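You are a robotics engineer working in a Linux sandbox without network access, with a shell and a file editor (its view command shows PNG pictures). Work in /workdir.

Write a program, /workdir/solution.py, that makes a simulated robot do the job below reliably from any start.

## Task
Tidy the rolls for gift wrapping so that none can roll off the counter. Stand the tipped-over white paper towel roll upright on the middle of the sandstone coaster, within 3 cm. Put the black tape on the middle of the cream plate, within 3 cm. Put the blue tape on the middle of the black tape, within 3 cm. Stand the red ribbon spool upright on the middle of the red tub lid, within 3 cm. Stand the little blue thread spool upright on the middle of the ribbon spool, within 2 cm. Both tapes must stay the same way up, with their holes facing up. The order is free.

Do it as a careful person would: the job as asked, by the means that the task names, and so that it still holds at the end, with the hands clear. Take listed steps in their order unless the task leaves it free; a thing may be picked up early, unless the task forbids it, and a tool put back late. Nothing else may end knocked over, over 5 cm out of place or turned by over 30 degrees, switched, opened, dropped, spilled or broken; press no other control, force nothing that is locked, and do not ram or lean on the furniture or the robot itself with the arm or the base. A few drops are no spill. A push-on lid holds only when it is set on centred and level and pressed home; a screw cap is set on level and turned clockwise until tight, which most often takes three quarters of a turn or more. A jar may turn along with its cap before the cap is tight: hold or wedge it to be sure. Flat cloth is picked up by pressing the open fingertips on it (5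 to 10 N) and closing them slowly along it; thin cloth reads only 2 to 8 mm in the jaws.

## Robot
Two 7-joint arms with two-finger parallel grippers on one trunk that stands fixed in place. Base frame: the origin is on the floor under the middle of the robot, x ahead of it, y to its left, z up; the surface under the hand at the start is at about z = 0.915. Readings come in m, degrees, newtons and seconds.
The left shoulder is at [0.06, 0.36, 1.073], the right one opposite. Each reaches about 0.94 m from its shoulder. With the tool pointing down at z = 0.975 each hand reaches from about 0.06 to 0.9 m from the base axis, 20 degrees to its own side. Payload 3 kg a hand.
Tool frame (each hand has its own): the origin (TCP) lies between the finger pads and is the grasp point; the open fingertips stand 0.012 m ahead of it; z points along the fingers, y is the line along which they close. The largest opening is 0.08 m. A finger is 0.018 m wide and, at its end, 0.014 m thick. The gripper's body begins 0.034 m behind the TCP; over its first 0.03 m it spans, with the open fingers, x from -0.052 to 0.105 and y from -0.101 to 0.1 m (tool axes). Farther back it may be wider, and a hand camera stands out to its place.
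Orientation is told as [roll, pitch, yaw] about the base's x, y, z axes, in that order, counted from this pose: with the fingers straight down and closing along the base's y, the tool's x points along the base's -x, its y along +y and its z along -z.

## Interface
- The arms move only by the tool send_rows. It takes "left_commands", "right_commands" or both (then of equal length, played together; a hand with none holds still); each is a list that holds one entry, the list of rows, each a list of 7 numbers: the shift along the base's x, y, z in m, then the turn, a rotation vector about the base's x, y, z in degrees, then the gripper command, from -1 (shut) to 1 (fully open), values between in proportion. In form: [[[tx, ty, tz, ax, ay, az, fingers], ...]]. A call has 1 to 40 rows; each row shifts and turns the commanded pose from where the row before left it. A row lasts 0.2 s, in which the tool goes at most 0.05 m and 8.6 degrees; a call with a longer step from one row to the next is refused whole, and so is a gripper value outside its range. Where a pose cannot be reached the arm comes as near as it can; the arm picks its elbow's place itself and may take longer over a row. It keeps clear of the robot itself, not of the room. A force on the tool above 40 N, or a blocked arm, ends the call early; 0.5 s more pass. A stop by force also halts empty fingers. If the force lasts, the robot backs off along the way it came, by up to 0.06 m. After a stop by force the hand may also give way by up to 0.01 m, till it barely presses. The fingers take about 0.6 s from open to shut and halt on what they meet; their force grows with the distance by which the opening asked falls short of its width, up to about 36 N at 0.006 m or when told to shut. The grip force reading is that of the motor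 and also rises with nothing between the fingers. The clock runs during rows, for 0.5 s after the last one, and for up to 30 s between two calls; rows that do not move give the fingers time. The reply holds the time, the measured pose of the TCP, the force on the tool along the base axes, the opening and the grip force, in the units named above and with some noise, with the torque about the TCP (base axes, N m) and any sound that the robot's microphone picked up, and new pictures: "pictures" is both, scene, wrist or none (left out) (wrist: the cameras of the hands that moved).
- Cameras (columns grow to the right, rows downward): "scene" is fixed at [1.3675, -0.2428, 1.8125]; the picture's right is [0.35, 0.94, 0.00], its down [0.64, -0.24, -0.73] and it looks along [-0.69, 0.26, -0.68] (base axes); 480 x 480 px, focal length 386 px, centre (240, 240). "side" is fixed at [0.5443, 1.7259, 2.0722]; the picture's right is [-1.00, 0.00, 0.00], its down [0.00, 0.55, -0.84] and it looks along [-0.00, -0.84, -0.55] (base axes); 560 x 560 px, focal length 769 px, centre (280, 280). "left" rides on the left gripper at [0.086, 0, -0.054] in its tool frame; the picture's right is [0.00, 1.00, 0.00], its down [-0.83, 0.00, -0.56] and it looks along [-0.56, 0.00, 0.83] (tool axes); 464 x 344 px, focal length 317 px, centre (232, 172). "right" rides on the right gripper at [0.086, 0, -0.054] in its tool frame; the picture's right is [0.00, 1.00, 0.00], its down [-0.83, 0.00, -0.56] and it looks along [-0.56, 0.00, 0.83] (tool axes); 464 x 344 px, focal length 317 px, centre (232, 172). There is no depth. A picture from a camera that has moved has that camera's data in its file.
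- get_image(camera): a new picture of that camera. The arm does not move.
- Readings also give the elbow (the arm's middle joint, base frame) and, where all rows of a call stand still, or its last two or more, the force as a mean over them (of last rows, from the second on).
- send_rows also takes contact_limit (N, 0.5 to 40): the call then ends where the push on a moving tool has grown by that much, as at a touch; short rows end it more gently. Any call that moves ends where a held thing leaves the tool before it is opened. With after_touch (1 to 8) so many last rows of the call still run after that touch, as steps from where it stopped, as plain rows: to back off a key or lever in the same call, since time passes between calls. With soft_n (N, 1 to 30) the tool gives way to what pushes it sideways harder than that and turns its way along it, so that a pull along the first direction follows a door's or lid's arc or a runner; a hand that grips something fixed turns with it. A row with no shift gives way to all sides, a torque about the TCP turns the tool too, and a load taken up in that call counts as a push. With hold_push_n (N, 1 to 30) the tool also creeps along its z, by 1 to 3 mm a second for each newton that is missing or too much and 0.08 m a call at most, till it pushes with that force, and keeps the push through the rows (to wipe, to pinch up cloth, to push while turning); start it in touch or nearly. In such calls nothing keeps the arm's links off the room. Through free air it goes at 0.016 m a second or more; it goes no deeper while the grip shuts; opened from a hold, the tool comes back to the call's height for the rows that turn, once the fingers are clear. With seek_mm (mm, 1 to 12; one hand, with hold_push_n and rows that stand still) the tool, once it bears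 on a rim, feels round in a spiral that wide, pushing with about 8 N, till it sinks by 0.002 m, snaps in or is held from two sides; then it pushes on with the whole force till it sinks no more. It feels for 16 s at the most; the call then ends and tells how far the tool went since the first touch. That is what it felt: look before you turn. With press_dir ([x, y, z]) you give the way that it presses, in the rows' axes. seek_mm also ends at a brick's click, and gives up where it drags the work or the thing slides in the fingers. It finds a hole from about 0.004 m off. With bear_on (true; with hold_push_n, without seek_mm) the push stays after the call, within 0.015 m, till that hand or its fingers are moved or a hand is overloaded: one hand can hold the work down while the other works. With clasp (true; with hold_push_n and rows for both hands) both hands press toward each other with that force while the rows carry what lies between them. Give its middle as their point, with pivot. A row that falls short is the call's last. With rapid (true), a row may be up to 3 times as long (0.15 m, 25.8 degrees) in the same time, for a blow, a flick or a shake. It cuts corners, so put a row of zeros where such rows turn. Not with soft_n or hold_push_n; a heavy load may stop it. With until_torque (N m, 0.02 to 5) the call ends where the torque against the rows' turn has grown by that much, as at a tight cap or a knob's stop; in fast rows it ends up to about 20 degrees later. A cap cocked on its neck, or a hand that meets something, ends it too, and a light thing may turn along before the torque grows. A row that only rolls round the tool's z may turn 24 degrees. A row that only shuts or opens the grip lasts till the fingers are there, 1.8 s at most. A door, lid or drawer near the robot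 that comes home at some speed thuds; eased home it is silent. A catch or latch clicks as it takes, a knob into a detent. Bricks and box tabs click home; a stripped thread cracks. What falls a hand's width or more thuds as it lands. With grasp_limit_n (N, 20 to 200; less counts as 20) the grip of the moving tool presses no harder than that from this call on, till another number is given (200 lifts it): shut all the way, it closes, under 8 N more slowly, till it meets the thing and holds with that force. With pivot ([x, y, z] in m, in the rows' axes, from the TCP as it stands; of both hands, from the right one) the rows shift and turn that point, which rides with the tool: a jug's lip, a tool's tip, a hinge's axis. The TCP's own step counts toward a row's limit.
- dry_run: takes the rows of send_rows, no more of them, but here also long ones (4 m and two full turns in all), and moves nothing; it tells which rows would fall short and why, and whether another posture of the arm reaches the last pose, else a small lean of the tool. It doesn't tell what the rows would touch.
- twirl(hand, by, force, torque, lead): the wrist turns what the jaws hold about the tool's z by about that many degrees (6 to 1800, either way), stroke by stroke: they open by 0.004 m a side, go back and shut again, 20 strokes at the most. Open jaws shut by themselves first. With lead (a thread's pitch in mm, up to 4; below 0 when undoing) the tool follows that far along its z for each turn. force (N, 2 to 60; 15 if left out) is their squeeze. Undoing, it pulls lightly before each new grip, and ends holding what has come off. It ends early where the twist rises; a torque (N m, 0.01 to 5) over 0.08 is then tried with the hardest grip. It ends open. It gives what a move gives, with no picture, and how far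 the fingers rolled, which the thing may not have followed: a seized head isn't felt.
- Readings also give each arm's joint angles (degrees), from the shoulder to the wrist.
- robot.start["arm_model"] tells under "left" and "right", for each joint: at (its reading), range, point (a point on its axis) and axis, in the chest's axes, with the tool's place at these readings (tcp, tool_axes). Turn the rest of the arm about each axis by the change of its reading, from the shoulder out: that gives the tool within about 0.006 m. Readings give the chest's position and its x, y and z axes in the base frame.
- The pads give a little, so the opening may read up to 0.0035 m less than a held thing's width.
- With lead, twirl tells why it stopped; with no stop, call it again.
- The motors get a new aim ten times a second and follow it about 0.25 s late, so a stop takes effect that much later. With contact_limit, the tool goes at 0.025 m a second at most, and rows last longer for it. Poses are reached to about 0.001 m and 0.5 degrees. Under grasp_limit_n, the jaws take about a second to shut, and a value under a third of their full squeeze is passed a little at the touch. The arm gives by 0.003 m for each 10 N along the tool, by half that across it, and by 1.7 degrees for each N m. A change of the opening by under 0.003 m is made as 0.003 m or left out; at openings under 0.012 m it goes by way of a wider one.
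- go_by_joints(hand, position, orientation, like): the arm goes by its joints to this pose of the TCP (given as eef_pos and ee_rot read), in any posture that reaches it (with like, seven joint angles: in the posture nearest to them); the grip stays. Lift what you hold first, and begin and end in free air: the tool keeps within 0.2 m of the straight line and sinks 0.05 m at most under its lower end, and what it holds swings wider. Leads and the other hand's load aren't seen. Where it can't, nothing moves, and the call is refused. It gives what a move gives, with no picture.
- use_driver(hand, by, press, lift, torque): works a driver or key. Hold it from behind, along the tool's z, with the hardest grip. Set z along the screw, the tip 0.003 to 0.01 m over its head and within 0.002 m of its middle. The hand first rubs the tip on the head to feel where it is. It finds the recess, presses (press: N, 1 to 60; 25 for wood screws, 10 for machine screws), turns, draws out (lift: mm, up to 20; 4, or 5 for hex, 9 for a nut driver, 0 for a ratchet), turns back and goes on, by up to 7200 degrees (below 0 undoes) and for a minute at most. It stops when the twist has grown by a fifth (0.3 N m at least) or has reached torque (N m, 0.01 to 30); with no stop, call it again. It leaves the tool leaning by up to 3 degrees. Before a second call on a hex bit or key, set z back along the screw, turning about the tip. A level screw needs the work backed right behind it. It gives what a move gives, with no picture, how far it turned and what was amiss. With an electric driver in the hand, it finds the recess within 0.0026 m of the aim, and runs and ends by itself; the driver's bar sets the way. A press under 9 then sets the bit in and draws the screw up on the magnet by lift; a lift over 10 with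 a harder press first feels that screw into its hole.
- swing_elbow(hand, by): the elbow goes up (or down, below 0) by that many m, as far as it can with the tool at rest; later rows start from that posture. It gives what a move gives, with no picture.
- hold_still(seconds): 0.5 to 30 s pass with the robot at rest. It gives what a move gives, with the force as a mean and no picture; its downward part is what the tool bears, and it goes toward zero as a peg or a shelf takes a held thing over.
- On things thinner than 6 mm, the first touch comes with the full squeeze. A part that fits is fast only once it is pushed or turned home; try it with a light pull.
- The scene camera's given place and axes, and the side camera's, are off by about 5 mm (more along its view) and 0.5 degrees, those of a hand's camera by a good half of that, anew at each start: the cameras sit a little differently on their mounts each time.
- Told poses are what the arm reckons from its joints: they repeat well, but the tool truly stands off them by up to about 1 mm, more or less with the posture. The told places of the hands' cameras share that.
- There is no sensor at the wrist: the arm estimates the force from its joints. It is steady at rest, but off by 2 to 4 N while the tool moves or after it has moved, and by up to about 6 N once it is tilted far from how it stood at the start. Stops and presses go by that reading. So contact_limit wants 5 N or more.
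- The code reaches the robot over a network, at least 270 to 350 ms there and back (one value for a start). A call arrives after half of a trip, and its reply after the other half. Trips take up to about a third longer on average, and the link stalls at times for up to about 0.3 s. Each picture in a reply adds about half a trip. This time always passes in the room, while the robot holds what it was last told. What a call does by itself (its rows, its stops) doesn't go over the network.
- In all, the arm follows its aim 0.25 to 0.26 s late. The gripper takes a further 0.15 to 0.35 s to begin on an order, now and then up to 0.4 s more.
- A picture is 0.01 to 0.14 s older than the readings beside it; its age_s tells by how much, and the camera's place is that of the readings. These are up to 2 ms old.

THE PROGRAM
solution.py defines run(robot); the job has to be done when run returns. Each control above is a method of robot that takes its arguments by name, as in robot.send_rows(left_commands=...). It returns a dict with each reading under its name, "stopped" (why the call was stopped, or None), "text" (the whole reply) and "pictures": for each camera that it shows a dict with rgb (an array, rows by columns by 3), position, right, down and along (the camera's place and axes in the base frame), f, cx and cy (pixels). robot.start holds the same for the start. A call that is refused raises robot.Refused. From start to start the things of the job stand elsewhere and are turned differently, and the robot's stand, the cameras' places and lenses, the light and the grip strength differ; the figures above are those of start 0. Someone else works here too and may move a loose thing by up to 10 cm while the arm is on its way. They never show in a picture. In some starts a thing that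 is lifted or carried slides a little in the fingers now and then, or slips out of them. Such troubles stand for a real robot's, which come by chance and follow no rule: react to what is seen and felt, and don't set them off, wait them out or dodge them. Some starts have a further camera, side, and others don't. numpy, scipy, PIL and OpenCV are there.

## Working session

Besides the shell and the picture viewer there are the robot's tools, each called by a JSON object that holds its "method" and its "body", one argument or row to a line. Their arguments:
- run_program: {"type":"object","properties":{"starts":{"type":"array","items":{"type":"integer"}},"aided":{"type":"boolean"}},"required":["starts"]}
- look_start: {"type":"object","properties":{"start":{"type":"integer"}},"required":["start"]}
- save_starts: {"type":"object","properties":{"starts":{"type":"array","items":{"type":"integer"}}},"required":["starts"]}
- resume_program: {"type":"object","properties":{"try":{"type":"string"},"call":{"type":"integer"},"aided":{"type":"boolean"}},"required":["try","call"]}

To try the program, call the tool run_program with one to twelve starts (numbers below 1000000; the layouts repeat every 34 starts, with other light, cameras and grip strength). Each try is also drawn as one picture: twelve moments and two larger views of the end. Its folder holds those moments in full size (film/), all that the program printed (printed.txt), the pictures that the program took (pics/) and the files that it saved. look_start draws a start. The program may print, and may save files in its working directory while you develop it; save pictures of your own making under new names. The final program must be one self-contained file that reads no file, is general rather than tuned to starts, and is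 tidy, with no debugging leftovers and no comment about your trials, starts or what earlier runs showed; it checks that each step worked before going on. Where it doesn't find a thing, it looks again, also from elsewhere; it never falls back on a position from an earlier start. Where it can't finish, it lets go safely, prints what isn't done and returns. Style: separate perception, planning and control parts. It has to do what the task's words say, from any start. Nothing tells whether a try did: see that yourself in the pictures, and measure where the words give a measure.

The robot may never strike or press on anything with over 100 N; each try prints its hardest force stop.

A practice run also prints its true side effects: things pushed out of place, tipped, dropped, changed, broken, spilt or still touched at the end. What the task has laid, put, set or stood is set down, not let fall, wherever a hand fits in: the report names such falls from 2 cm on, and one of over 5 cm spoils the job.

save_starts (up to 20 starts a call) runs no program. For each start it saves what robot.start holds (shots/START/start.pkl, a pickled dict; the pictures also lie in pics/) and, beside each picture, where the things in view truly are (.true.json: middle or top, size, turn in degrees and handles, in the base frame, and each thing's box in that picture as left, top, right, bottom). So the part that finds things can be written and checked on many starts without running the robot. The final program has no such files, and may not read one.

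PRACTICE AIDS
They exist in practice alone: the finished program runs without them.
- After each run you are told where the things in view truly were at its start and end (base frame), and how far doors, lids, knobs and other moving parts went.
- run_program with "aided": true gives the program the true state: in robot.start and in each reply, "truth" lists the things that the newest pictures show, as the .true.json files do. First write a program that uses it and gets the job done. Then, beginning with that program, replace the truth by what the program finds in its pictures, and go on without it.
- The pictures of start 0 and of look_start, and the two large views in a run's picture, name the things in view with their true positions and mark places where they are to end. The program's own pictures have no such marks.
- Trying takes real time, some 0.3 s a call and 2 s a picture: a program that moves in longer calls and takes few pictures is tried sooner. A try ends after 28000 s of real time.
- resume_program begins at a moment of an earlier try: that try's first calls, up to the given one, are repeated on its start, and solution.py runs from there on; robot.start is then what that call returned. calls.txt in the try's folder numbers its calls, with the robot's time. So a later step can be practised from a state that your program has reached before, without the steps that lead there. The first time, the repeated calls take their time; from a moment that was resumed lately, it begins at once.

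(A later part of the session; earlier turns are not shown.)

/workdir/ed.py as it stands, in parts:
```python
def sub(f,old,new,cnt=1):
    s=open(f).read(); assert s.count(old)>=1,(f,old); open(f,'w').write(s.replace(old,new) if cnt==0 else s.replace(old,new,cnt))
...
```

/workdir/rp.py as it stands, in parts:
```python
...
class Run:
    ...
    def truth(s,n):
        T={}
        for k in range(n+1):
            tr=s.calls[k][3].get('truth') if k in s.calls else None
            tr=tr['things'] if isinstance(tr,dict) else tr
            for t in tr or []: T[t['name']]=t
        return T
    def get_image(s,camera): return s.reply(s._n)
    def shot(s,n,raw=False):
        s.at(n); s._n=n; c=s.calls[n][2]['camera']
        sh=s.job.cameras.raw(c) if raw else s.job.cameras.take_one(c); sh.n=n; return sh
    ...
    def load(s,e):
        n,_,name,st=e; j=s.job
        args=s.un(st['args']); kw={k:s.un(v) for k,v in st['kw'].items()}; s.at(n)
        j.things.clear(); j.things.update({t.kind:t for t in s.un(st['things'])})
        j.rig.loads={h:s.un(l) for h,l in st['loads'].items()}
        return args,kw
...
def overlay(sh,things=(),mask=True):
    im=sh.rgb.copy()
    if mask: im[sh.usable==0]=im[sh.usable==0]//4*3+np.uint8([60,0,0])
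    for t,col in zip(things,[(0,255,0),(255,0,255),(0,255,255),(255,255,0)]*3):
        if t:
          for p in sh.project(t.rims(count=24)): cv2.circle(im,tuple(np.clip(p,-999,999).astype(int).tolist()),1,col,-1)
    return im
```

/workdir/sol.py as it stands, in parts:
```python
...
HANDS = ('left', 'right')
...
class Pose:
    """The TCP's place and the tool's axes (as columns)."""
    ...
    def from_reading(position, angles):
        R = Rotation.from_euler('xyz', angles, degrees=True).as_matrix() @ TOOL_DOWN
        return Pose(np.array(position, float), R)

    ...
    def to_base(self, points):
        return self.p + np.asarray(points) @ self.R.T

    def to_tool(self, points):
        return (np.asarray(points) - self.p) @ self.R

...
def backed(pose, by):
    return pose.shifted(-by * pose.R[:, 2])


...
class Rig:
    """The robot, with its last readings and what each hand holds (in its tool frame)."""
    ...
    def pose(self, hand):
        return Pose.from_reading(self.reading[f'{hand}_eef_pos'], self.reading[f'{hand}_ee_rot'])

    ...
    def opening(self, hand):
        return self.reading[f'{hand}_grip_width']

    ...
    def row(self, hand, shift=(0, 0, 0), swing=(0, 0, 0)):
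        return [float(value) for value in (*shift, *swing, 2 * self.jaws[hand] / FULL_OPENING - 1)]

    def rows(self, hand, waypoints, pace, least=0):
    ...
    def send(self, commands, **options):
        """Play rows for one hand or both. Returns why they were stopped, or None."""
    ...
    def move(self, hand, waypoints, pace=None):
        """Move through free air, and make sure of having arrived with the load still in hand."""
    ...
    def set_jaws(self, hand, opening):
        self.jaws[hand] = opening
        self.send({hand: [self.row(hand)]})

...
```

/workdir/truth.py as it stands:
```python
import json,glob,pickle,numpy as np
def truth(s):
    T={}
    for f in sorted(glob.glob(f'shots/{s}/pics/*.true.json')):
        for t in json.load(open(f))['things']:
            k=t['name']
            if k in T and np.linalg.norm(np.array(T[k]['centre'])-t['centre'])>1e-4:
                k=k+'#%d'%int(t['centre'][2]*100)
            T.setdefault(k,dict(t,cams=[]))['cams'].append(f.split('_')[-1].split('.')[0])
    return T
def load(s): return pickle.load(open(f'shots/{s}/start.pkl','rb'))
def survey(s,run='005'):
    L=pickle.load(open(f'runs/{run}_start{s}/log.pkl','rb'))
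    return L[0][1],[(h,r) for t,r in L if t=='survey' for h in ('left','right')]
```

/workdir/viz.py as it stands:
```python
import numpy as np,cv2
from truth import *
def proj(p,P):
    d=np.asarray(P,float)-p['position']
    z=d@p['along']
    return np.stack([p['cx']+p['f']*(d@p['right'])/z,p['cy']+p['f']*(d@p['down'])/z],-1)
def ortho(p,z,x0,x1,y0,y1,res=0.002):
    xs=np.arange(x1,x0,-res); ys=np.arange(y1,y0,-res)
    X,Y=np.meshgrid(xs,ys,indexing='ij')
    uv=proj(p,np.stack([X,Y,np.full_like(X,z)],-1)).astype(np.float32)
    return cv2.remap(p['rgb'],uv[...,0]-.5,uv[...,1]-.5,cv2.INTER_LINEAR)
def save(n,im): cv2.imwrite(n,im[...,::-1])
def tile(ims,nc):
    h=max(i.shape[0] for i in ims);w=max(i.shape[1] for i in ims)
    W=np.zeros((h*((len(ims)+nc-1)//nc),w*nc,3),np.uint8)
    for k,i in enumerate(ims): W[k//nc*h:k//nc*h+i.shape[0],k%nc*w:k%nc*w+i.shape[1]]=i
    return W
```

```bash
cd /workdir && cat rp.py && cat dev.py && cat ed.py build.sh && ls runs | tail -15 && cat runs/009_start23/printed.txt
```

```text
"""Offline helpers on logged runs: rebuild the program's state at a logged perception or planning call."""
import pickle,glob,numpy as np,cv2,sys,warnings
from viz import save,tile
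import sol as S
from sol import *
np.set_printoptions(precision=3,suppress=True,linewidth=200)
warnings.filterwarnings('ignore',message='Gimbal')
KINDS={k.name:k for k in (ROLL,COASTER,BLACK_TAPE,BLUE_TAPE,PLATE,RIBBON,THREAD,LID)}
TN={ROLL:'paper towel roll',COASTER:'sandstone coaster',BLACK_TAPE:'duct tape',BLUE_TAPE:'masking tape',PLATE:'side plate',RIBBON:'ribbon spool',THREAD:'thread spool',LID:'food tub lid'}
def ang(p): return Rotation.from_matrix(p.R @ TOOL_DOWN).as_euler('xyz', degrees=True)
class Run:
    class Refused(Exception): pass
    def __init__(s,run,st):
        s.d=f'runs/{run}_start{st}'; s.L=[]
        with open(s.d+'/log.pkl','rb') as f:
            while True:
                try: s.L.append(pickle.load(f))
                except EOFError: break
        s.calls={e[0]:e for e in s.L if e[1] not in('state','setup')}
        s.states=[e for e in s.L if e[1]=='state']
        s.start=s.reply(0); s.job=Job(s); j=s.job
        su=[e[3] for e in s.L if e[1]=='setup']
        if su:
            su=su[0]; j.cameras.mounts,j.cameras.counter=su['mounts'],su['counter']
            R=Relief.__new__(Relief); vars(R).update(su['relief']); R.grid=Grid(0.01); s.relief=R
    def planner(s):
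        if not s.job.planner: s.job.planner=Planner(s.job.rig,Clutter(s.relief),s.job.things)
        return s.job.planner
    def reply(s,n):
        r=dict(s.calls[n][3]); P={}
        for c,p in r.get('pictures',{}).items():
            im=cv2.imdecode(p['rgb'],1)
            P[c]=dict(p,rgb=np.ascontiguousarray(im[...,::-1]))
        r['pictures']=P; return r
    def at(s,n):
        while n not in s.calls or s.calls[n][1]=='get_image': n-=1
        s.job.rig.reading=s.calls[n][3]
    def truth(s,n):
        T={}
        for k in range(n+1):
            tr=s.calls[k][3].get('truth') if k in s.calls else None
            tr=tr['things'] if isinstance(tr,dict) else tr
            for t in tr or []: T[t['name']]=t
        return T
    def get_image(s,camera): return s.reply(s._n)
    def shot(s,n,raw=False):
        s.at(n); s._n=n; c=s.calls[n][2]['camera']
        sh=s.job.cameras.raw(c) if raw else s.job.cameras.take_one(c); sh.n=n; return sh
    def un(s,x):
        if isinstance(x,list): return [s.un(y) for y in x]
        if isinstance(x,tuple) and x and isinstance(x[0],str):
            if x[0]=='K': return KINDS[x[1]]
            if x[0]=='T': return Thing(KINDS[x[1]],*x[2:])
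            if x[0]=='S': return s.shot(x[1])
            if x[0]=='P': return Pose(*x[1:])
        return x
    def load(s,e):
        n,_,name,st=e; j=s.job
        args=s.un(st['args']); kw={k:s.un(v) for k,v in st['kw'].items()}; s.at(n)
        j.things.clear(); j.things.update({t.kind:t for t in s.un(st['things'])})
        j.rig.loads={h:s.un(l) for h,l in st['loads'].items()}
        return args,kw
    def state(s,n,name,k=0):
        return s.load([e for e in s.states if e[0]==n and e[2]==name][k])
def overlay(sh,things=(),mask=True):
    im=sh.rgb.copy()
    if mask: im[sh.usable==0]=im[sh.usable==0]//4*3+np.uint8([60,0,0])
    for t,col in zip(things,[(0,255,0),(255,0,255),(0,255,255),(255,255,0)]*3):
        if t:
          for p in sh.project(t.rims(count=24)): cv2.circle(im,tuple(np.clip(p,-999,999).astype(int).tolist()),1,col,-1)
    return im


# ---- development logging ----
import pickle as _pk, time as _time, traceback as _tb, resource as _rs, warnings as _w
_w.filterwarnings('ignore',message='Gimbal')
_F=open('log.txt','w',buffering=1)
_TN={ROLL:'paper towel roll',COASTER:'sandstone coaster',BLACK_TAPE:'duct tape',BLUE_TAPE:'masking tape',PLATE:'side plate',RIBBON:'ribbon spool',THREAD:'thread spool',LID:'food tub lid'}
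_TRUE={}; _NOW=[0.,0]
np.set_printoptions(precision=1,suppress=True,linewidth=220)
def _say(*a): print('%6.1f'%_NOW[0],*a,file=_F)
def _dump(*x):
    with open('log.pkl','ab') as f: _pk.dump(x,f)
def _ang(p): return Rotation.from_matrix(p.R @ TOOL_DOWN).as_euler('xyz', degrees=True)
def _v(x,k=1000): return '('+' '.join('%.0f'%(k*y) for y in x)+')'
class _Robot:
    def __init__(s,r): s._r=r; s.start=r.start; s.Refused=r.Refused; s.n=0; s.note('start',{},r.start)
    def note(s,name,k,r):
        _NOW[:]=r.get('time_s',_NOW[0]),s.n
        tr=r.get('truth'); tr=tr['things'] if isinstance(tr,dict) else tr
        for t in tr or []: _TRUE[t['name']]=t
        q=dict(r); q.pop('text',None)
        q['pictures']={c:dict(p,rgb=cv2.imencode('.jpg',p['rgb'][...,::-1],[1,92])[1]) for c,p in r.get('pictures',{}).items()}
        _dump(s.n,name,k,q)
    def __getattr__(s,name):
        def call(**k):
            s.n+=1
            try: r=getattr(s._r,name)(**k)
            except s.Refused as e: _say('  #%d REFUSED'%s.n,name,e); raise
            s.note(name,k,r)
            if name!='get_image':
                hs=[h for h in HANDS if h+'_commands' in k] or [k.get('hand') or 'left']
                h=hs[0]
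                _say('  #%d'%s.n,name[:4],''.join(x[0] for x in hs),len(k.get(h+'_commands',[[]])[0]),_v(r[h+'_eef_pos']),_v(r[h+'_ee_rot'],1),'q',_v(r[h+'_joint angles'],1),'F',_v(r[h+'_force'],1),'w %.1f/%.0f'%(r[h+'_grip_width']*1000,r[h+'_grasp_force']),(r['stopped'] or '')[:70],*[l for l in r.get('text','').split('\n') if 'sound' in l.lower()])
            return r
        return call
def _d(x):
    if isinstance(x,Kind): return x.name
    if isinstance(x,Step): return x.kind.name
    if isinstance(x,Thing):
        t=_TRUE.get(_TN[x.kind]); e=' err%s t%s'%(_v(x.centre-t['centre']),t.get('tilt')) if t else ''
        return '<%s %s l%.0f b%.0f q%.2f w%.2f%s>'%(x.kind.name,_v(x.centre),x.lean,bearing(x.axis),x.quality,x.weight,e)
    if isinstance(x,Plan): return '<plan %.0f %s g%s%s r%s%s>'%(x.cost,x.hand,_v(x.grasp.pose.p),_v(_ang(x.grasp.pose),1),_v(x.release.p),_v(_ang(x.release),1))
    if isinstance(x,Pose): return '<%s%s>'%(_v(x.p),_v(_ang(x),1))
    if isinstance(x,Shot): return x.camera[:2]+str(x.n)
    if isinstance(x,(list,tuple)): return '['+' '.join(_d(y) for y in x[:4])+']'
    if isinstance(x,np.ndarray): return _v(np.degrees(x),1) if x.shape==(7,) else _v(x)
    if isinstance(x,float): return '%.2f'%x
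    return str(x)[:30] if isinstance(x,(str,bool,int,type(None))) else ''
def _plain(x):
    if isinstance(x,Kind): return ('K',x.name)
    if isinstance(x,Thing): return ('T',x.kind.name,x.centre,x.axis,x.spin,x.quality,x.weight)
    if isinstance(x,Shot): return ('S',x.n)
    if isinstance(x,Pose): return ('P',x.p,x.R)
    if isinstance(x,(list,tuple)): return [_plain(y) for y in x]
    return x
_JOB=[]
def _wrap(cls,name,pre=False):
    f=getattr(cls,name)
    def g(self,*a,**k):
        if pre: name=='rest' or _say(name,*map(_d,a))
        else:
            j=_JOB[0]; _dump(_NOW[1],'state',name,dict(args=_plain(a),kw={q:_plain(v) for q,v in k.items()},things=_plain(list(j.things.values())),loads={h:_plain(l) for h,l in j.rig.loads.items()}))
        t=_time.process_time()
        try: r=f(self,*a,**k)
        except Setback as e:
            if not hasattr(e,'said'): _say('SETBACK in',name,e); e.said=1
            raise
        except Exception as e:
            if not hasattr(e,'said'): _say('EXC',_tb.format_exc()); e.said=1
            raise
        if not pre:
            shown=r.out_of_tool(self.rig.pose(a[0])) if name=='in_hand' and r else r
            if name=='best_release': shown=r[:2]; a=a[:1]
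            _say(' ',name,*[_d(x) if not isinstance(x,Thing) else x.kind.name for x in a[:2]],'->',_d(shown),'%.1fs'%(_time.process_time()-t))
        return r
    setattr(cls,name,g)
for _n in ('attempt','pick','line_up','set_down','put_aside','lower_anywhere','let_go','find_again','inspect','move_aside','survey','rest','give_up_load'): _wrap(Job,_n,True)
for _n in ('find','track','in_hand','look_closely'): _wrap(Scene,_n)
for _n in ('transfer','best_release','viewpoint'): _wrap(Planner,_n)
def _patch():
    raw,init,survey=Cameras.raw,Job.__init__,Job.survey
    def r(self,c):
        s=raw(self,c); s.n=_NOW[1]; return s
    def i(self,robot): init(self,robot); _JOB[:]=[self]
    def sv(self):
        survey(self); R=self.planner.clutter.relief
        _dump(_NOW[1],'setup','',dict(mounts=self.cameras.mounts,counter=self.cameras.counter,relief={k:v for k,v in vars(R).items() if k!='grid'}))
    Cameras.raw,Job.__init__,Job.survey=r,i,sv
_patch()
_run=run
def run(robot):
    try: _run(_Robot(robot))
    except Exception: _say(_tb.format_exc()); raise
    finally: _say('end; MB',_rs.getrusage(0).ru_maxrss//1024,'cpu',_time.process_time())
def sub(f,old,new,cnt=1):
    s=open(f).read(); assert s.count(old)>=1,(f,old); open(f,'w').write(s.replace(old,new) if cnt==0 else s.replace(old,new,cnt))
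def between(f,a,b,new):
    s=open(f).read(); i=s.index(a); j=s.index(b,i) if b else len(s); open(f,'w').write(s[:i]+new+s[j:])
cat src/[a-z]_*.py > sol.py
if [ "$1" = dev ]; then cat sol.py dev.py > solution.py; fi
if [ "$1" = final ]; then cp sol.py solution.py; fi
008_start30
008_start31
008_start32
009_start23
009_start25
009_start30
009_start31
009_start32
009_start33
009_start34
009_start35
009_start36
009_start37
009_start38
009_start39
280 s: the thread spool is not where it was
363 s: the right hand did not arrive (out of reach)
372 s: the right hand did not arrive (out of reach)
518 s: the coaster keeps moving
Done: the black tape upright on the middle of the plate
Done: the blue tape upright on the middle of the black tape
Done: the ribbon spool upright on the middle of the tub lid
Done: the thread spool upright on the middle of the ribbon spool
Done: the paper towel roll upright on the middle of the coaster
```

```bash
cd /workdir && awk 'NR>0' runs/009_start23/log.txt | cut -c1-190 | awk '{t=$1+0; if (t>150 && t<300) print}' | head -120
```

```text
 153.3   #84 send l 12 (400 521 1360) (0 10 -0) q (-6 -20 -12 95 -8 114 -20) F (1 -1 -1) w 53.5/0 
 154.6   #85 swin l 0 (399 520 1360) (0 10 -0) q (-6 -20 -12 95 -8 114 -20) F (0 -1 -2) w 53.5/0 
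 154.6   transfer ribbon spool (867 465 1018) -> <plan 11 left g(492 535 942)(-0 -20 10) r(867 465 1045)(-0 -20 -5)> 1.6s
 154.6 pick left ribbon spool 
 159.2   #86 send l 10 (459 529 1036) (0 -20 10) q (-8 -26 -17 157 -5 30 -10) F (0 0 -1) w 79.5/0 
 159.2   track ribbon spool [le87] -> <ribbon spool (494 534 935) l0 b0 q0.80 w0.65 err(1 0 0) t0> 0.0s
 161.5   #88 send l 4 (478 531 984) (0 -20 10) q (-4 -16 -20 157 -1 18 -13) F (-2 -1 0) w 79.5/0 
 161.5   track ribbon spool [le89] -> <ribbon spool (495 534 935) l0 b0 q0.82 w0.67 err(2 -0 0) t0> 0.0s
 163.2   #90 send l 1 (482 532 976) (0 -20 10) q (-4 -14 -20 156 -1 18 -13) F (-0 -0 -0) w 79.5/0 
 166.1   #91 send l 10 (494 534 943) (-0 -20 10) q (1 -7 -23 155 8 12 -20) F (0 -1 1) w 79.5/0 
 168.2   #92 send l 1 (494 534 943) (-0 -20 10) q (1 -7 -23 155 8 12 -20) F (0 -1 1) w 59.4/31 
 170.0   #93 send l 4 (494 534 993) (-0 -20 10) q (-4 -14 -20 154 -1 21 -13) F (-2 -0 -2) w 59.4/31 
 170.0 line_up left tub lid
 170.0   best_release left -> [6.64 <(867 465 1046)(-0 -20 -5)>] 1.1s
 175.7   #94 send l 18 (867 465 1096) (-1 -20 -5) q (-2 42 -10 60 14 60 -18) F (-1 -0 0) w 59.4/31 
 175.7   viewpoint right tub lid -> <(584 118 1345)(0 -24 51)> 0.2s
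 180.6   #95 send r 18 (584 119 1345) (0 -24 51) q (29 21 18 58 -4 78 -6) F (-1 -0 1) w 54.5/0 
 180.6   track tub lid [le96 ri97 sc98 si99] -> <tub lid (870 456 1013) l0 b0 q0.76 w1.22 err(-2 -8 0) t0> 0.1s
 180.6   track tub lid [le100 ri101 sc102 si103] -> <tub lid (869 455 1013) l0 b0 q0.80 w1.19 err(-3 -9 0) t0> 0.1s
 188.2   #104 send l 9 (867 464 1064) (-0 -20 -5) q (-2 42 -10 64 14 56 -19) F (-0 -1 1) w 59.4/31 
 188.2   track tub lid [le105 ri106 sc107 si108] -> <tub lid (869 455 1013) l0 b0 q0.81 w1.17 err(-3 -9 0) t0> 0.1s
 188.2 set_down left (867 465 1018)
 193.0   #109 send l 9 (867 464 1045) (-0 -20 -5) q (-2 42 -10 66 14 54 -19) F (-1 -1 1) w 59.4/31 stopped in row 7 (left hand): the force on the tool changed by as much
 193.0 let_go left <ribbon spool (867 465 1038) l0 b132 q0.82 w0.67 err(0 -0 0) t0>
 194.5   #110 send l 1 (867 464 1045) (-0 -20 -5) q (-2 42 -10 66 14 54 -19) F (-1 -1 0) w 79.9/0 
 196.1   #111 send l 4 (847 467 1101) (0 -19 -5) q (-1 36 -10 68 13 58 -19) F (-1 -1 -1) w 79.9/0 
 197.7   #112 send l 3 (827 468 1158) (0 -19 -5) q (-2 31 -11 68 12 63 -18) F (-2 1 -2) w 79.9/0 
 197.7   find ribbon spool [le113 ri114] -> <ribbon spool (851 445 1038) l0 b0 q1.00 w1.48 err(-1 -0 0) t0> 0.3s
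 197.7 attempt ribbon spool
 197.7 find_again tub lid
 197.7   viewpoint left tub lid -> <(776 496 1283)(22 20 -94)> 0.2s
 203.3   #115 send l 14 (775 495 1283) (22 20 -94) q (-4 18 -5 73 -14 64 -103) F (-1 -1 -2) w 79.9/0 
 203.3   viewpoint left tub lid -> <(497 538 1339)(-0 -20 -13)> 0.2s
 208.0   #117 send l 14 (497 538 1338) (0 -20 -12) q (-12 -23 -12 108 7 78 -36) F (-0 0 -2) w 79.9/0 
 208.0   find tub lid [le116 le118] -> <tub lid (869 464 1013) l0 b0 q0.66 w0.85 err(-3 0 0) t0> 0.0s
 208.0   look_closely tub lid [le116 le118] -> None 0.0s
 214.0   #119 send r 18 (401 -518 1360) (-0 10 0) q (-6 -20 -12 94 -8 115 -20) F (1 1 -1) w 54.5/0 
 215.2   #120 swin r 0 (401 -518 1360) (-0 10 0) q (-6 -20 -12 94 -8 115 -20) F (1 1 -1) w 54.5/0 
 217.3   #121 send l 6 (400 520 1360) (-0 10 0) q (-15 -20 -6 95 -6 114 -22) F (0 -1 -1) w 79.9/0 
 218.5   #122 swin l 0 (400 520 1360) (-0 10 0) q (-15 -20 -6 94 -6 114 -22) F (1 -0 -1) w 79.9/0 
 218.5   transfer ribbon spool (873 462 1012) -> <plan 5 left g(851 445 1045)(0 -20 -10) r(873 462 1039)(0 -20 -10)> 0.9s
 218.5 pick left ribbon spool 
 223.5   #123 send l 12 (816 452 1139) (0 -20 -10) q (-8 27 0 76 7 57 -21) F (-2 0 -2) w 79.9/0 
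 223.5   track ribbon spool [le124] -> <ribbon spool (850 445 1038) l0 b0 q1.00 w0.85 err(-2 -0 0) t0> 0.0s
 225.9   #125 send l 4 (835 447 1088) (0 -20 -10) q (-8 32 0 76 7 53 -21) F (0 -1 1) w 79.9/0 
 225.9   track ribbon spool [le126] -> <ribbon spool (850 444 1038) l0 b0 q1.00 w0.85 err(-2 -1 0) t0> 0.0s
 228.4   #127 send l 1 (838 446 1080) (-0 -20 -10) q (-8 33 1 76 8 52 -21) F (-2 -0 -0) w 79.9/0 
 231.2   #128 send l 10 (850 444 1045) (0 -20 -10) q (-7 37 1 75 7 49 -21) F (-1 1 0) w 79.9/0 
 233.3   #129 send l 1 (850 444 1045) (0 -20 -10) q (-7 37 1 75 7 49 -21) F (-1 1 0) w 59.7/32 
 234.9   #130 send l 4 (850 444 1094) (0 -20 -10) q (-7 36 0 70 7 56 -20) F (0 1 -1) w 59.7/31 
 234.9 line_up left tub lid
 234.9   best_release left -> [2.03 <(873 462 1039)(0 -20 -10)>] 1.0s
 237.5   #131 send l 3 (873 462 1090) (0 -20 -10) q (-9 43 0 58 7 60 -20) F (-1 -0 -0) w 59.7/31 
 237.5   viewpoint right tub lid -> <(584 117 1344)(0 -23 50)> 0.2s
 242.3   #132 send r 18 (584 117 1344) (0 -23 50) q (28 21 19 58 -5 79 -5) F (1 0 1) w 54.5/0 
 242.3   track tub lid [le133 ri134 sc135 si136] -> <tub lid (871 467 1004) l2 b172 q0.83 w1.34 err(-1 3 -9) t0> 0.1s
 247.3   #137 send l 9 (873 462 1056) (0 -20 -10) q (-9 43 1 62 7 56 -21) F (-1 2 0) w 59.4/31 
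 247.3   track tub lid [le138 ri139 sc140 si141] -> <tub lid (870 466 1004) l2 b172 q0.80 w1.27 err(-2 2 -9) t0> 0.1s
 247.3 set_down left (873 462 1012)
 251.6   #142 send l 9 (873 462 1044) (0 -20 -10) q (-9 44 1 64 7 54 -21) F (0 0 1) w 59.4/31 stopped in row 5 (left hand): the force on the tool changed by as much
 253.1   #143 send l 6 (873 462 1044) (0 -20 -10) q (-9 44 1 64 7 54 -21) F (-0 1 1) w 59.4/31 stopped in row 3 (left hand): the force on the tool changed by as much
 253.1 let_go left <ribbon spool (873 462 1032) l0 b-10 q1.00 w0.85 err(-2 -1 -6) t0>
 254.7   #144 send l 1 (873 462 1044) (0 -20 -10) q (-9 44 1 64 7 54 -21) F (-1 1 0) w 79.5/0 
 256.5   #145 send l 4 (854 466 1101) (0 -20 -10) q (-9 37 1 66 7 58 -21) F (0 0 -2) w 79.5/0 
 258.0   #146 send l 3 (833 470 1156) (0 -20 -10) q (-10 32 0 66 7 63 -21) F (-1 0 0) w 79.5/0 
 258.0   find ribbon spool [le147 ri148] -> <ribbon spool (880 462 1032) l0 b0 q1.00 w1.38 err(5 -1 -6) t0> 0.2s
 258.0 attempt thread spool
 264.0   #149 send r 18 (399 -521 1360) (0 10 0) q (-7 -20 -11 94 -7 115 -20) F (1 -0 1) w 54.5/0 
 265.1   #150 swin r 0 (399 -521 1360) (0 10 0) q (-7 -20 -11 94 -7 115 -20) F (0 -1 1) w 54.5/0 
 268.9   #151 send l 14 (400 520 1360) (0 10 -0) q (-15 -20 -6 94 -6 114 -22) F (1 -0 -2) w 79.5/0 
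 270.1   #152 swin l 0 (400 520 1360) (0 10 -0) q (-15 -19 -6 94 -6 115 -22) F (0 -0 -1) w 79.5/0 
 270.1   transfer thread spool (880 462 1052) -> <plan 12 left g(667 431 934)(0 -20 -10) r(880 462 1071)(0 -20 -10)> 1.2s
 270.1 pick left thread spool 
 274.9   #153 send l 12 (634 437 1027) (0 -20 -10) q (-6 1 -2 131 12 30 -28) F (-2 0 -0) w 58.4/0 
 274.9   track thread spool [le154] -> <thread spool (668 428 931) l0 b0 q0.79 w0.64 err(0 -1 0) t0> 0.1s
 277.2   #155 send l 4 (653 430 976) (0 -20 -10) q (-5 9 -2 129 15 23 -29) F (-1 0 -1) w 58.4/0 
 277.2   track thread spool [le156] -> <thread spool (651 348 931) l0 b0 q0.83 w0.54 err(1 -3 -0) t0> 0.1s
 277.2   track thread spool [le157] -> <thread spool (651 348 931) l0 b0 q0.82 w0.53 err(1 -3 -0) t0> 0.1s
 279.7   #158 send l 2 (632 437 1028) (-0 -20 -10) q (-6 0 -2 131 13 30 -28) F (-1 1 -1) w 58.4/0 
 279.7 SETBACK in pick the thread spool is not where it was
 279.7 attempt thread spool
 283.1   #159 send l 12 (400 520 1360) (-0 10 -0) q (-13 -20 -7 95 -6 114 -22) F (-0 0 -0) w 58.4/0 
 284.3   #160 swin l 0 (400 520 1360) (-0 10 -0) q (-13 -20 -7 94 -6 114 -22) F (-1 -0 0) w 58.4/0 
 284.3   transfer thread spool (880 462 1052) -> <plan 12 left g(651 348 934)(-0 -20 -10) r(880 462 1071)(-0 -20 -10)> 1.3s
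 284.3 pick left thread spool 
 288.9   #161 send l 12 (618 354 1029) (0 -20 -10) q (-2 -3 3 135 7 28 -15) F (-1 -1 -1) w 58.4/0 
 288.9   track thread spool [le162] -> <thread spool (650 350 931) l0 b0 q0.79 w0.64 err(0 -1 -0) t0> 0.0s
 291.3   #163 send l 4 (635 353 975) (0 -20 -10) q (-2 5 3 134 8 21 -16) F (-1 -0 0) w 58.4/0 
 291.3   track thread spool [le164] -> <thread spool (651 350 931) l0 b0 q0.79 w0.64 err(1 -1 -0) t0> 0.1s
 293.0   #165 send l 1 (639 352 969) (0 -20 -10) q (-2 7 3 134 8 20 -16) F (-1 1 0) w 58.4/0 
 295.9   #166 send l 10 (650 349 934) (0 -20 -10) q (-2 12 3 132 8 16 -17) F (-1 -1 2) w 58.4/0 
 297.6   #167 send l 1 (650 349 934) (0 -20 -10) q (-2 12 3 132 8 16 -17) F (-0 -0 1) w 24.8/32 
 299.3   #168 send l 4 (650 350 984) (0 -20 -10) q (-2 6 3 131 7 23 -15) F (-0 1 -1) w 24.8/31 
 299.3 line_up left ribbon spool
 299.3   best_release left -> [8.07 <(879 462 1071)(0 -20 -10)>] 1.2s
```

```bash
cd /workdir && ls runs/009_start23 && sed -n 105,118p runs/009_start23/calls.txt | cut -c1-200 && cat > t_v.py <<'E'
from rp import *
r=Run('009',23)
ims=[]
for n in (105,106,113,114):
    sh=r.shot(n); ims.append(overlay(sh,[],False))
save('v.png',tile(ims,2))
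for n in (105,106,107,108,113,114):
    T=r.truth(n); print(n,T['ribbon spool']['centre'],T['ribbon spool'].get('tilt'),T['food tub lid']['centre'])
print(r.calls[110][3].keys())
E
cat viz.py; python t_v.py
```

```text
calls.txt
film
film.png
log.pkl
log.txt
pics
printed.txt
solution.py
105 188.6 s get_image
106 189.2 s get_image
107 189.8 s get_image
108 190.3 s get_image
109 193.0 s send_rows
110 194.5 s send_rows
111 196.1 s send_rows
112 197.7 s send_rows
113 198.1 s get_image
114 198.7 s get_image
115 203.3 s send_rows
116 203.7 s get_image
117 208.0 s send_rows
118 208.4 s get_image
import numpy as np,cv2
from truth import *
def proj(p,P):
    d=np.asarray(P,float)-p['position']
    z=d@p['along']
    return np.stack([p['cx']+p['f']*(d@p['right'])/z,p['cy']+p['f']*(d@p['down'])/z],-1)
def ortho(p,z,x0,x1,y0,y1,res=0.002):
    xs=np.arange(x1,x0,-res); ys=np.arange(y1,y0,-res)
    X,Y=np.meshgrid(xs,ys,indexing='ij')
    uv=proj(p,np.stack([X,Y,np.full_like(X,z)],-1)).astype(np.float32)
    return cv2.remap(p['rgb'],uv[...,0]-.5,uv[...,1]-.5,cv2.INTER_LINEAR)
def save(n,im): cv2.imwrite(n,im[...,::-1])
def tile(ims,nc):
    h=max(i.shape[0] for i in ims);w=max(i.shape[1] for i in ims)
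    W=np.zeros((h*((len(ims)+nc-1)//nc),w*nc,3),np.uint8)
    for k,i in enumerate(ims): W[k//nc*h:k//nc*h+i.shape[0],k%nc*w:k%nc*w+i.shape[1]]=i
    return W
105 [0.867, 0.465, 1.056] 0 [0.872, 0.464, 1.013]
106 [0.867, 0.465, 1.056] 0 [0.872, 0.464, 1.013]
107 [0.867, 0.465, 1.056] 0 [0.872, 0.464, 1.013]
108 [0.867, 0.465, 1.056] 0 [0.872, 0.464, 1.013]
113 [0.852, 0.445, 1.038] 0 [0.872, 0.464, 1.013]
114 [0.852, 0.445, 1.038] 0 [0.872, 0.464, 1.013]
dict_keys(['stopped', 'time_s', 'left_eef_pos', 'left_ee_rot', 'left_force', 'left_mean force', 'left_ft_torque', 'left_grip_width', 'left_grasp_force', 'left_joint angles', 'left_elbow', 'right_eef_pos', 'right_ee_rot', 'right_force', 'right_mean force', 'right_ft_torque', 'right_grip_width', 'right_grasp_force', 'right_joint angles', 'right_elbow', "left joints allow a turn about the tool's z of", 'chest position', 'chest axes', 'truth', 'pictures'])
```

View /workdir/v.png

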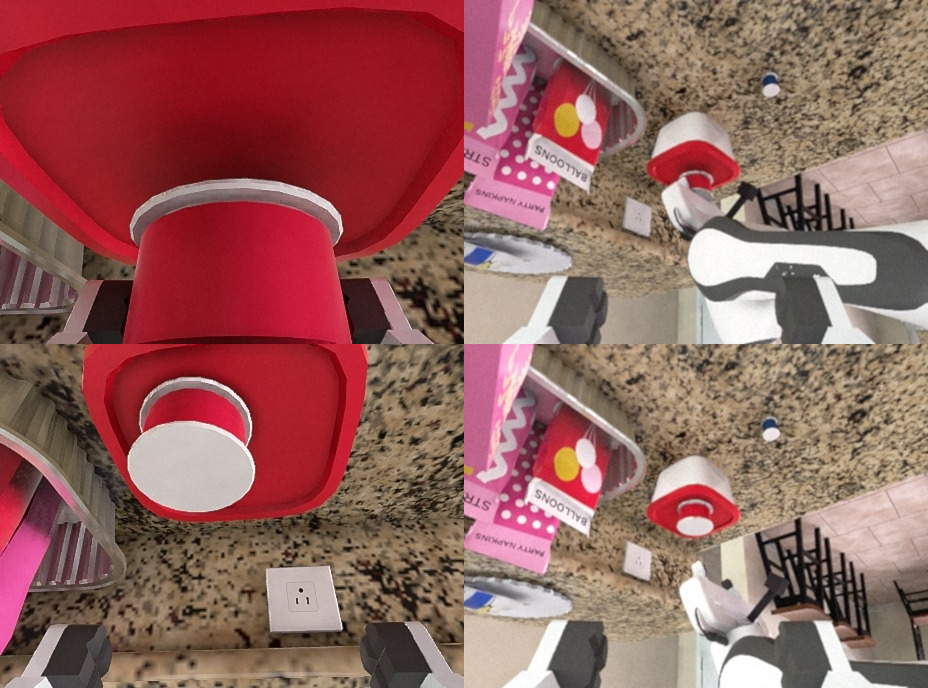

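```bash
cd /workdir && cat > solution.py <<'E'
import numpy as np
def run(robot):
    def tell(r,tag):
        tr=r.get('truth'); tr=tr['things'] if isinstance(tr,dict) else tr
        print(tag,r['time_s'],r['left_eef_pos'],r['left_grip_width'],r['left_force'],[(t['centre'],t.get('tilt')) for t in tr or [] if t['name']=='ribbon spool'])
    tell(robot.start,'start')
    tell(robot.send_rows(left_commands=[[[0,0,0,0,0,0,1]]],pictures='both'),'open')
    for k in range(4):
        tell(robot.send_rows(left_commands=[[[-0.0051,0.0005,0.0141,0,0,0,1]]],pictures='both'),'back')
    for k in range(3):
        tell(robot.send_rows(left_commands=[[[-0.0068,0.0005,0.0188,0,0,0,1]]],pictures='both'),'back')
E
```

```text
(no output)
```

{"method": "resume_program", "body": {
  "try": "009_start23",
  "call": 109,
  "aided": true
}}

```text
start 23: the program ran to its end; ended at 206 s after 8 calls; force stops 0; side effects: none; picture: runs/010_start23/film.png
truly, at the start (base frame, m): paper towel roll middle [0.919, -0.428, 0.951], turned 76.0 degrees; sandstone coaster middle [0.7, -0.309, 0.918], turned 87.0 degrees; duct tape middle [0.56, -0.071, 0.939], turned -97.0 degrees; side plate middle [0.488, 0.132, 0.924], turned 176.0 degrees; masking tape middle [0.55, 0.347, 0.927], turned -156.0 degrees; ribbon spool middle [0.493, 0.534, 0.935], turned -53.0 degrees; food tub lid middle [0.872, 0.464, 1.013], turned -179.0 degrees; thread spool middle [0.668, 0.429, 0.931], turned -57.0 degrees; gift box lid middle [0.742, 0.009, 1.174], turned -72.0 degrees; pink gift box middle [0.742, 0.009, 1.118], turned -72.0 degrees; gift box lid middle [0.738, 0.005, 1.038], turned -81.0 degrees; pink gift box middle [0.738, 0.005, 0.981], turned -81.0 degrees
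truly, at the end (base frame, m): paper towel roll middle [0.919, -0.428, 0.951], turned 76.0 degrees; sandstone coaster middle [0.7, -0.309, 0.918], turned 87.0 degrees; duct tape middle [0.489, 0.133, 0.946], turned -67.0 degrees; side plate middle [0.488, 0.132, 0.924], turned 176.0 degrees; masking tape middle [0.49, 0.134, 0.982], turned -171.0 degrees; ribbon spool middle [0.87, 0.46, 1.038], turned -85.0 degrees; food tub lid middle [0.872, 0.464, 1.013], turned -179.0 degrees; thread spool middle [0.668, 0.429, 0.931], turned -57.0 degrees; food tub middle [0.872, 0.464, 0.961], turned -179.0 degrees; gift box lid middle [0.742, 0.009, 1.174], turned -72.0 degrees; balloons pack middle [0.92, 0.22, 1.024], turned -100.0 degrees; pink gift box middle [0.742, 0.009, 1.118], turned -72.0 degrees; party napkins pack middle [1.0, 0.195, 1.049], turned -82.0 degrees; gift box lid middle [0.738, 0.005, 1.038], turned -81.0 degrees; pink gift box middle [0.738, 0.005, 0.981], turned -81.0 degrees; streamers pack middle [0.957, 0.091, 1.036], turned -90.0 degrees
start 193.0 [0.867, 0.4642, 1.0449] 0.0594 [-1.4, -0.6, 0.8] [([0.867, 0.465, 1.038], 0)]
open 194.5 [0.867, 0.4642, 1.0448] 0.0799 [-1.1, -0.7, 0.4] [([0.867, 0.456, 1.038], 0)]
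back 195.9 [0.8622, 0.4654, 1.0582] 0.0799 [-1.1, -0.8, -0.7] [([0.864, 0.456, 1.048], 6)]
back 197.4 [0.8577, 0.4656, 1.0719] 0.0799 [0.4, -0.5, -0.9] [([0.87, 0.46, 1.038], 0)]
back 198.8 [0.851, 0.466, 1.0872] 0.0799 [0.5, -0.3, -0.2] [([0.87, 0.46, 1.038], 0)]
back 200.5 [0.8468, 0.4668, 1.101] 0.0799 [-0.9, -0.2, 0.7] [([0.87, 0.46, 1.038], 0)]
back 201.9 [0.8398, 0.467, 1.1193] 0.0799 [-1.1, 0.8, -1.0] [([0.87, 0.46, 1.038], 0)]
back 203.5 [0.8332, 0.4671, 1.139] 0.0799 [1.8, -0.7, -0.2] [([0.87, 0.46, 1.038], 0)]
back 205.1 [0.8263, 0.4685, 1.1574] 0.0799 [-0.2, -0.9, 0.7] [([0.87, 0.46, 1.038], 0)]
```

```bash
cd /workdir && cat > t_stick.py <<'E'
from rp import *
import os,re
for run in ('007','008','009'):
  for d in sorted(glob.glob(f'runs/{run}_start*')):
    st=d.split('start')[1]
    L=[]
    with open(d+'/log.pkl','rb') as f:
        while True:
            try: e=pickle.load(f)
            except EOFError: break
            if e[1] not in('state','setup'): e[3].pop('pictures',None); L.append(e)
    def tr(e):
        t=e[3].get('truth'); t=t['things'] if isinstance(t,dict) else t
        return {x['name']:x for x in t or []}
    out=[]
    for i,e in enumerate(L):
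        if e[1]!='send_rows': continue
        for h in HANDS:
            if h+'_commands' not in e[2]: continue
            p=[x for x in L[:i] if x[1]!='get_image'][-1][3]
            w0,w1=p[h+'_grip_width'],e[3][h+'_grip_width']
            if p[h+'_grasp_force']>10 and w1>w0+0.008:
                nm='ribbon spool' if 0.055<w0<0.0645 else 'thread spool' if 0.022<w0<0.03 else None
                if not nm: continue
                b=[(x,tr(x)[nm]) for x in L[:i] if x[1]=='get_image' and nm in tr(x)][-1]
                a=[tr(x)[nm] for x in L[i:] if x[1]=='get_image' and nm in tr(x)][0]
                P=Pose.from_reading(b[0][3][h+'_eef_pos'],b[0][3][h+'_ee_rot']); Q=Pose.from_reading(p[h+'_eef_pos'],p[h+'_ee_rot'])
                loc=P.to_tool(b[1]['centre']); dd=(np.array(a['centre'])-Q.to_base(loc))
                tilt=np.degrees(np.arcsin(Q.R[2,0]))
                out.append('%s t%.0f up%.0f w%.1f d%.0f'%(nm[:3],tilt,(P.p[2]-b[1]['centre'][2])*1000,w0*1000,np.hypot(*dd[:2])*1000))
    print(run,st,' | '.join(out))
E
python t_stick.py
```

```text
Traceback (most recent call last):
  File "/workdir/t_stick.py", line 27, in <module>
    P=Pose.from_reading(b[0][3][h+'_eef_pos'],b[0][3][h+'_ee_rot']); Q=Pose.from_reading(p[h+'_eef_pos'],p[h+'_ee_rot'])
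                        ~~~~~~~^^^^^^^^^^^^^^
KeyError: 'left_eef_pos'
```

```bash
cd /workdir && python - <<'E'
from ed import *
sub('t_stick.py',"P=Pose.from_reading(b[0][3][h+'_eef_pos'],b[0][3][h+'_ee_rot']);","bb=[x for x in L if x[0]<b[0][0] and x[1]!='get_image'][-1]; P=Pose.from_reading(bb[3][h+'_eef_pos'],bb[3][h+'_ee_rot']);")
E
python t_stick.py
```

```text
007 13 rib t-10 up8 w59.5 d1 | thr t24 up4 w24.8 d0
007 14 rib t0 up7 w59.7 d1 | thr t-0 up3 w24.8 d0
007 15 rib t-20 up7 w59.4 d0 | thr t24 up2 w24.9 d1
007 16 rib t24 up7 w59.2 d1 | thr t0 up3 w24.9 d1
007 17 
007 18 rib t24 up7 w59.6 d1 | thr t-10 up2 w25.0 d1
007 19 rib t24 up7 w59.2 d28 | rib t-0 up6 w59.9 d1 | thr t0 up7 w24.1 d1 | rib t84 up63 w55.5 d3
007 20 rib t-10 up6 w59.3 d0 | thr t12 up4 w25.0 d1
007 21 rib t-0 up7 w59.5 d1 | thr t0 up4 w24.8 d0
007 22 rib t12 up10 w59.8 d1 | thr t-10 up3 w24.8 d1
008 17 rib t-10 up6 w60.0 d1 | thr t-10 up2 w24.9 d1
008 22 rib t12 up8 w59.8 d1 | thr t12 up3 w25.0 d0
008 23 rib t-20 up6 w59.4 d0 | thr t-20 up2 w24.8 d1
008 24 rib t12 up7 w60.0 d1 | thr t-0 up3 w24.8 d0 | rib t90 up62 w55.5 d0
008 25 rib t12 up7 w59.7 d1 | thr t12 up3 w24.9 d0 | rib t90 up42 w55.1 d1
008 26 rib t12 up7 w59.9 d0 | thr t12 up3 w24.6 d1 | rib t78 up62 w55.4 d1
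008 27 rib t24 up7 w59.5 d0 | thr t12 up3 w25.0 d0
008 28 rib t24 up7 w59.8 d1 | thr t0 up3 w24.8 d1
008 29 rib t12 up5 w59.2 d1 | thr t12 up3 w24.9 d1 | rib t84 up88 w55.1 d1 | rib t-0 up162 w56.0 d1
008 30 rib t12 up7 w59.8 d0 | thr t-10 up1 w24.8 d1
008 31 rib t12 up6 w60.0 d1 | thr t12 up3 w24.9 d1
008 32 rib t12 up7 w59.8 d0 | thr t34 up3 w24.8 d1 | rib t90 up62 w55.9 d1
009 23 rib t-20 up7 w59.4 d25 | rib t-20 up6 w59.4 d0 | thr t-20 up2 w24.8 d0 | rib t-0 up161 w55.4 d2
009 25 rib t12 up7 w59.7 d0 | thr t12 up4 w24.9 d0
009 30 rib t12 up7 w59.8 d0 | thr t-10 up3 w24.8 d1
009 31 rib t12 up7 w60.0 d0 | thr t24 up3 w24.9 d2
009 32 rib t12 up6 w59.8 d1 | thr t34 up3 w24.8 d0 | rib tnan up41 w55.4 d1
009 33 rib t13 up7 w59.3 d0 | thr t24 up2 w24.8 d1
009 34 rib t12 up7 w59.9 d0 | thr t-10 up3 w24.6 d1 | rib t84 up41 w55.6 d0
009 35 rib t12 up7 w59.3 d1 | thr t0 up3 w24.7 d1
009 36 rib t-10 up6 w59.9 d0 | thr t34 up2 w24.9 d1 | rib t84 up41 w55.1 d1
009 37 rib t24 up6 w59.3 d0 | thr t33 up4 w25.0 d1
009 38 rib t12 up7 w59.7 d0 | thr t12 up2 w25.0 d0 | rib t84 up42 w56.0 d1
009 39 rib t-0 up7 w59.8 d0 | thr t24 up2 w25.0 d0 | rib t84 up42 w55.2 d0/workdir/t_stick.py:29: RuntimeWarning: invalid value encountered in arcsin
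  tilt=np.degrees(np.arcsin(Q.R[2,0]))
```

```bash
cd /workdir && grep -h "transfer ribbon" runs/00[789]_start*/log.txt -H | sed 's/.log.txt//' | cut -c6-140 | awk '!s[$1]++' | head -40
```

```text
007_start13: 144.5   transfer ribbon spool (842 406 1018) -> <plan 12 left g(393 501 942)(0 -10 -70) r(842 406 1045)(0 -10 -25) q(16 47
007_start14: 150.2   transfer ribbon spool (767 540 1018) -> <plan 9 left g(517 459 942)(0 0 10) r(767 540 1045)(0 0 10) q(-6 36 -12 71
007_start15: 146.3   transfer ribbon spool (877 461 1018) -> <plan 14 left g(417 250 942)(0 -20 -110) r(877 461 1045)(0 -20 -20) q(10 5
007_start16: 139.3   transfer ribbon spool (771 498 1018) -> <plan 12 left g(353 314 942)(0 24 30) r(771 498 1045)(-0 24 135) q(-9 27 -
007_start17: 193.6   transfer ribbon spool (834 505 1018) -> <plan 11 left g(438 487 942)(0 12 -30) r(834 505 1045)(0 12 -120) q(-8 44 
007_start18: 186.8   transfer ribbon spool (835 478 1018) -> <plan 12 left g(354 428 942)(0 24 -30) r(835 478 1045)(0 24 -120) q(-4 38 
007_start19: 169.2   transfer ribbon spool (758 413 1018) -> <plan 13 left g(331 316 942)(0 24 -30) r(758 413 1045)(0 24 -90) q(6 29 -5
007_start20: 153.3   transfer ribbon spool (823 425 1018) -> <plan 9 left g(636 397 942)(-0 -10 -10) r(823 425 1045)(-0 -10 -10) q(1 37
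007_start21: 153.8   transfer ribbon spool (785 524 1018) -> <plan 9 left g(509 503 942)(0 0 -10) r(785 524 1045)(0 0 -10) q(-2 40 -17 
007_start22: 486.2   transfer ribbon spool (849 479 1018) -> <plan 13 left g(412 416 942)(0 12 -30) r(849 479 1045)(0 12 -135) q(-18 47
008_start17: 154.1   transfer ribbon spool (834 505 1018) -> <plan 12 left g(439 487 942)(-0 -10 -10) r(834 505 1045)(0 -10 5) q(1 43 -
008_start22: 158.9   transfer ribbon spool (849 479 1018) -> <plan 13 left g(412 416 942)(0 12 -50) r(849 479 1045)(0 12 -125) q(0 48 -
008_start23: 218.3   transfer ribbon spool (866 465 1018) -> <plan 13 left g(492 535 942)(-0 -20 10) r(866 465 1045)(-0 -20 -5) q(1 42 
008_start24: 155.2   transfer ribbon spool (685 576 1018) -> <plan 12 left g(373 455 942)(0 12 -10) r(685 576 1045)(0 12 -40) q(-9 26 -
008_start25: 159.9   transfer ribbon spool (807 529 1018) -> <plan 12 left g(407 457 942)(0 12 -30) r(807 529 1045)(0 12 -105) q(-4 40 
008_start26: 210.2   transfer ribbon spool (769 580 1018) -> <plan 13 left g(385 412 942)(0 12 -30) r(769 580 1045)(0 12 -90) q(-9 36 -
008_start27: 237.0   transfer ribbon spool (789 535 1018) -> <plan 14 left g(341 407 942)(0 24 -30) r(789 535 1045)(0 24 -105) q(-2 33 
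008_start28: 187.5   transfer ribbon spool (778 539 1018) -> <plan 14 left g(337 311 942)(0 24 -30) r(778 539 1045)(0 24 -105) q(-6 31 
008_start29: 161.4   transfer ribbon spool (808 452 1018) -> <plan 13 left g(406 287 942)(0 12 -50) r(808 452 1045)(0 12 -110) q(2 37 -
008_start30: 154.9   transfer ribbon spool (836 462 1018) -> <plan 14 left g(381 503 942)(0 12 -10) r(836 462 1045)(0 12 -115) q(2 45 -
008_start31: 150.7   transfer ribbon spool (820 479 1018) -> <plan 12 left g(433 394 942)(0 12 -50) r(820 479 1045)(0 12 -110) q(-2 41 
008_start32: 152.4   transfer ribbon spool (731 463 1018) -> <plan 12 left g(353 489 942)(0 12 -10) r(731 463 1045)(-0 12 -70) q(5 27 -
009_start23: 154.6   transfer ribbon spool (867 465 1018) -> <plan 11 left g(492 535 942)(-0 -20 10) r(867 465 1045)(-0 -20 -5)> 1.6s
009_start25: 153.7   transfer ribbon spool (806 528 1018) -> <plan 11 left g(407 457 942)(0 12 -30) r(806 528 1045)(0 12 -105)> 2.5s
009_start30: 173.8   transfer ribbon spool (836 462 1018) -> <plan 11 left g(381 502 942)(0 12 -30) r(836 462 1045)(0 12 -120)> 4.5s
009_start31: 147.7   transfer ribbon spool (820 479 1018) -> <plan 11 left g(433 394 942)(0 12 -50) r(820 479 1045)(0 12 -110)> 2.6s
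009_start32: 150.5   transfer ribbon spool (731 463 1018) -> <plan 10 left g(353 489 942)(-0 12 10) r(731 463 1045)(0 12 -65)> 2.6s
009_start33: 162.9   transfer ribbon spool (700 451 1018) -> <plan 10 left g(384 373 942)(0 12 -30) r(700 451 1045)(0 12 -60)> 1.4s
009_start34: 146.5   transfer ribbon spool (813 547 1018) -> <plan 12 left g(377 292 942)(0 12 -30) r(813 547 1045)(0 12 -105)> 4.9s
009_start35: 194.1   transfer ribbon spool (712 582 1018) -> <plan 11 left g(367 309 942)(0 12 -10) r(712 582 1045)(0 12 95)> 2.3s
009_start36: 142.4   transfer ribbon spool (844 440 1018) -> <plan 12 left g(421 283 942)(0 -10 -90) r(844 440 1045)(-0 -10 -30)> 4.1s
009_start37: 157.8   transfer ribbon spool (901 519 1018) -> <plan 11 left g(589 525 942)(0 24 -30) r(901 519 1045)(0 24 -165)> 2.4s
009_start38: 147.9   transfer ribbon spool (766 356 1018) -> <plan 11 left g(369 252 942)(0 12 -50) r(766 356 1045)(0 12 -95)> 2.1s
009_start39: 344.8   transfer ribbon spool (717 433 1018) -> <plan 9 left g(473 379 942)(0 0 -30) r(717 433 1045)(0 0 -15)> 1.3s
```

```bash
cd /workdir && sh build.sh && cp sol.py solution.py && cat >> solution.py <<'E'

def run(robot):
    rig=Rig(robot); h='left'; rnd=np.random.default_rng(int(abs(robot.start['left_eef_pos'][0])*1e4))
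    def truth():
        r=robot.get_image(camera='left'); tr=r['truth']; tr=tr['things'] if isinstance(tr,dict) else tr
        return [t for t in tr if t['name']=='ribbon spool'][0]
    tr=robot.start['truth']; tr=tr['things'] if isinstance(tr,dict) else tr
    t=[t for t in tr if t['name']=='ribbon spool'][0]
    rig.move(h,[Pose.from_reading(np.array(t['centre'])+[0,0,0.2],[0,0,-10])])
    for tilt in (-20,-10,0,12,24,34):
        for depth in (8,10,12,13,14,16,18,19):
            for rep in range(2):
                t=truth(); c=np.array(t['centre'])
                if t['tilt']>5: print('tipped'); return
                g=Pose.from_reading(c+[rnd.normal()*0.0015,rnd.normal()*0.001,0.02-depth/1000+rnd.uniform(-.0005,.0005)],[0,tilt,-10])
                rig.jaws[h]=0.08
                rig.send({h:rig.rows(h,[backed(g,0.04),g],rig.CAREFUL)})
                rig.set_jaws(h,0); w=rig.opening(h)
                rig.send({h:[rig.row(h,(0,0,0.008)),rig.row(h),rig.row(h,(0,0,-0.004)),rig.row(h,(0,0,-0.005))]})
                rig.set_jaws(h,0.08)
                t2=truth(); d=np.array(t2['centre'])-c
                print(tilt,depth,'w %.1f'%(w*1000),'d %.0f'%(1000*np.hypot(*d[:2])),t2['tilt'])
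                rig.send({h:rig.rows(h,[backed(rig.pose(h),0.04)],(0.004,3) if np.hypot(*d[:2])>0.005 else rig.CAREFUL)})
E
```

```text
(no output)
```

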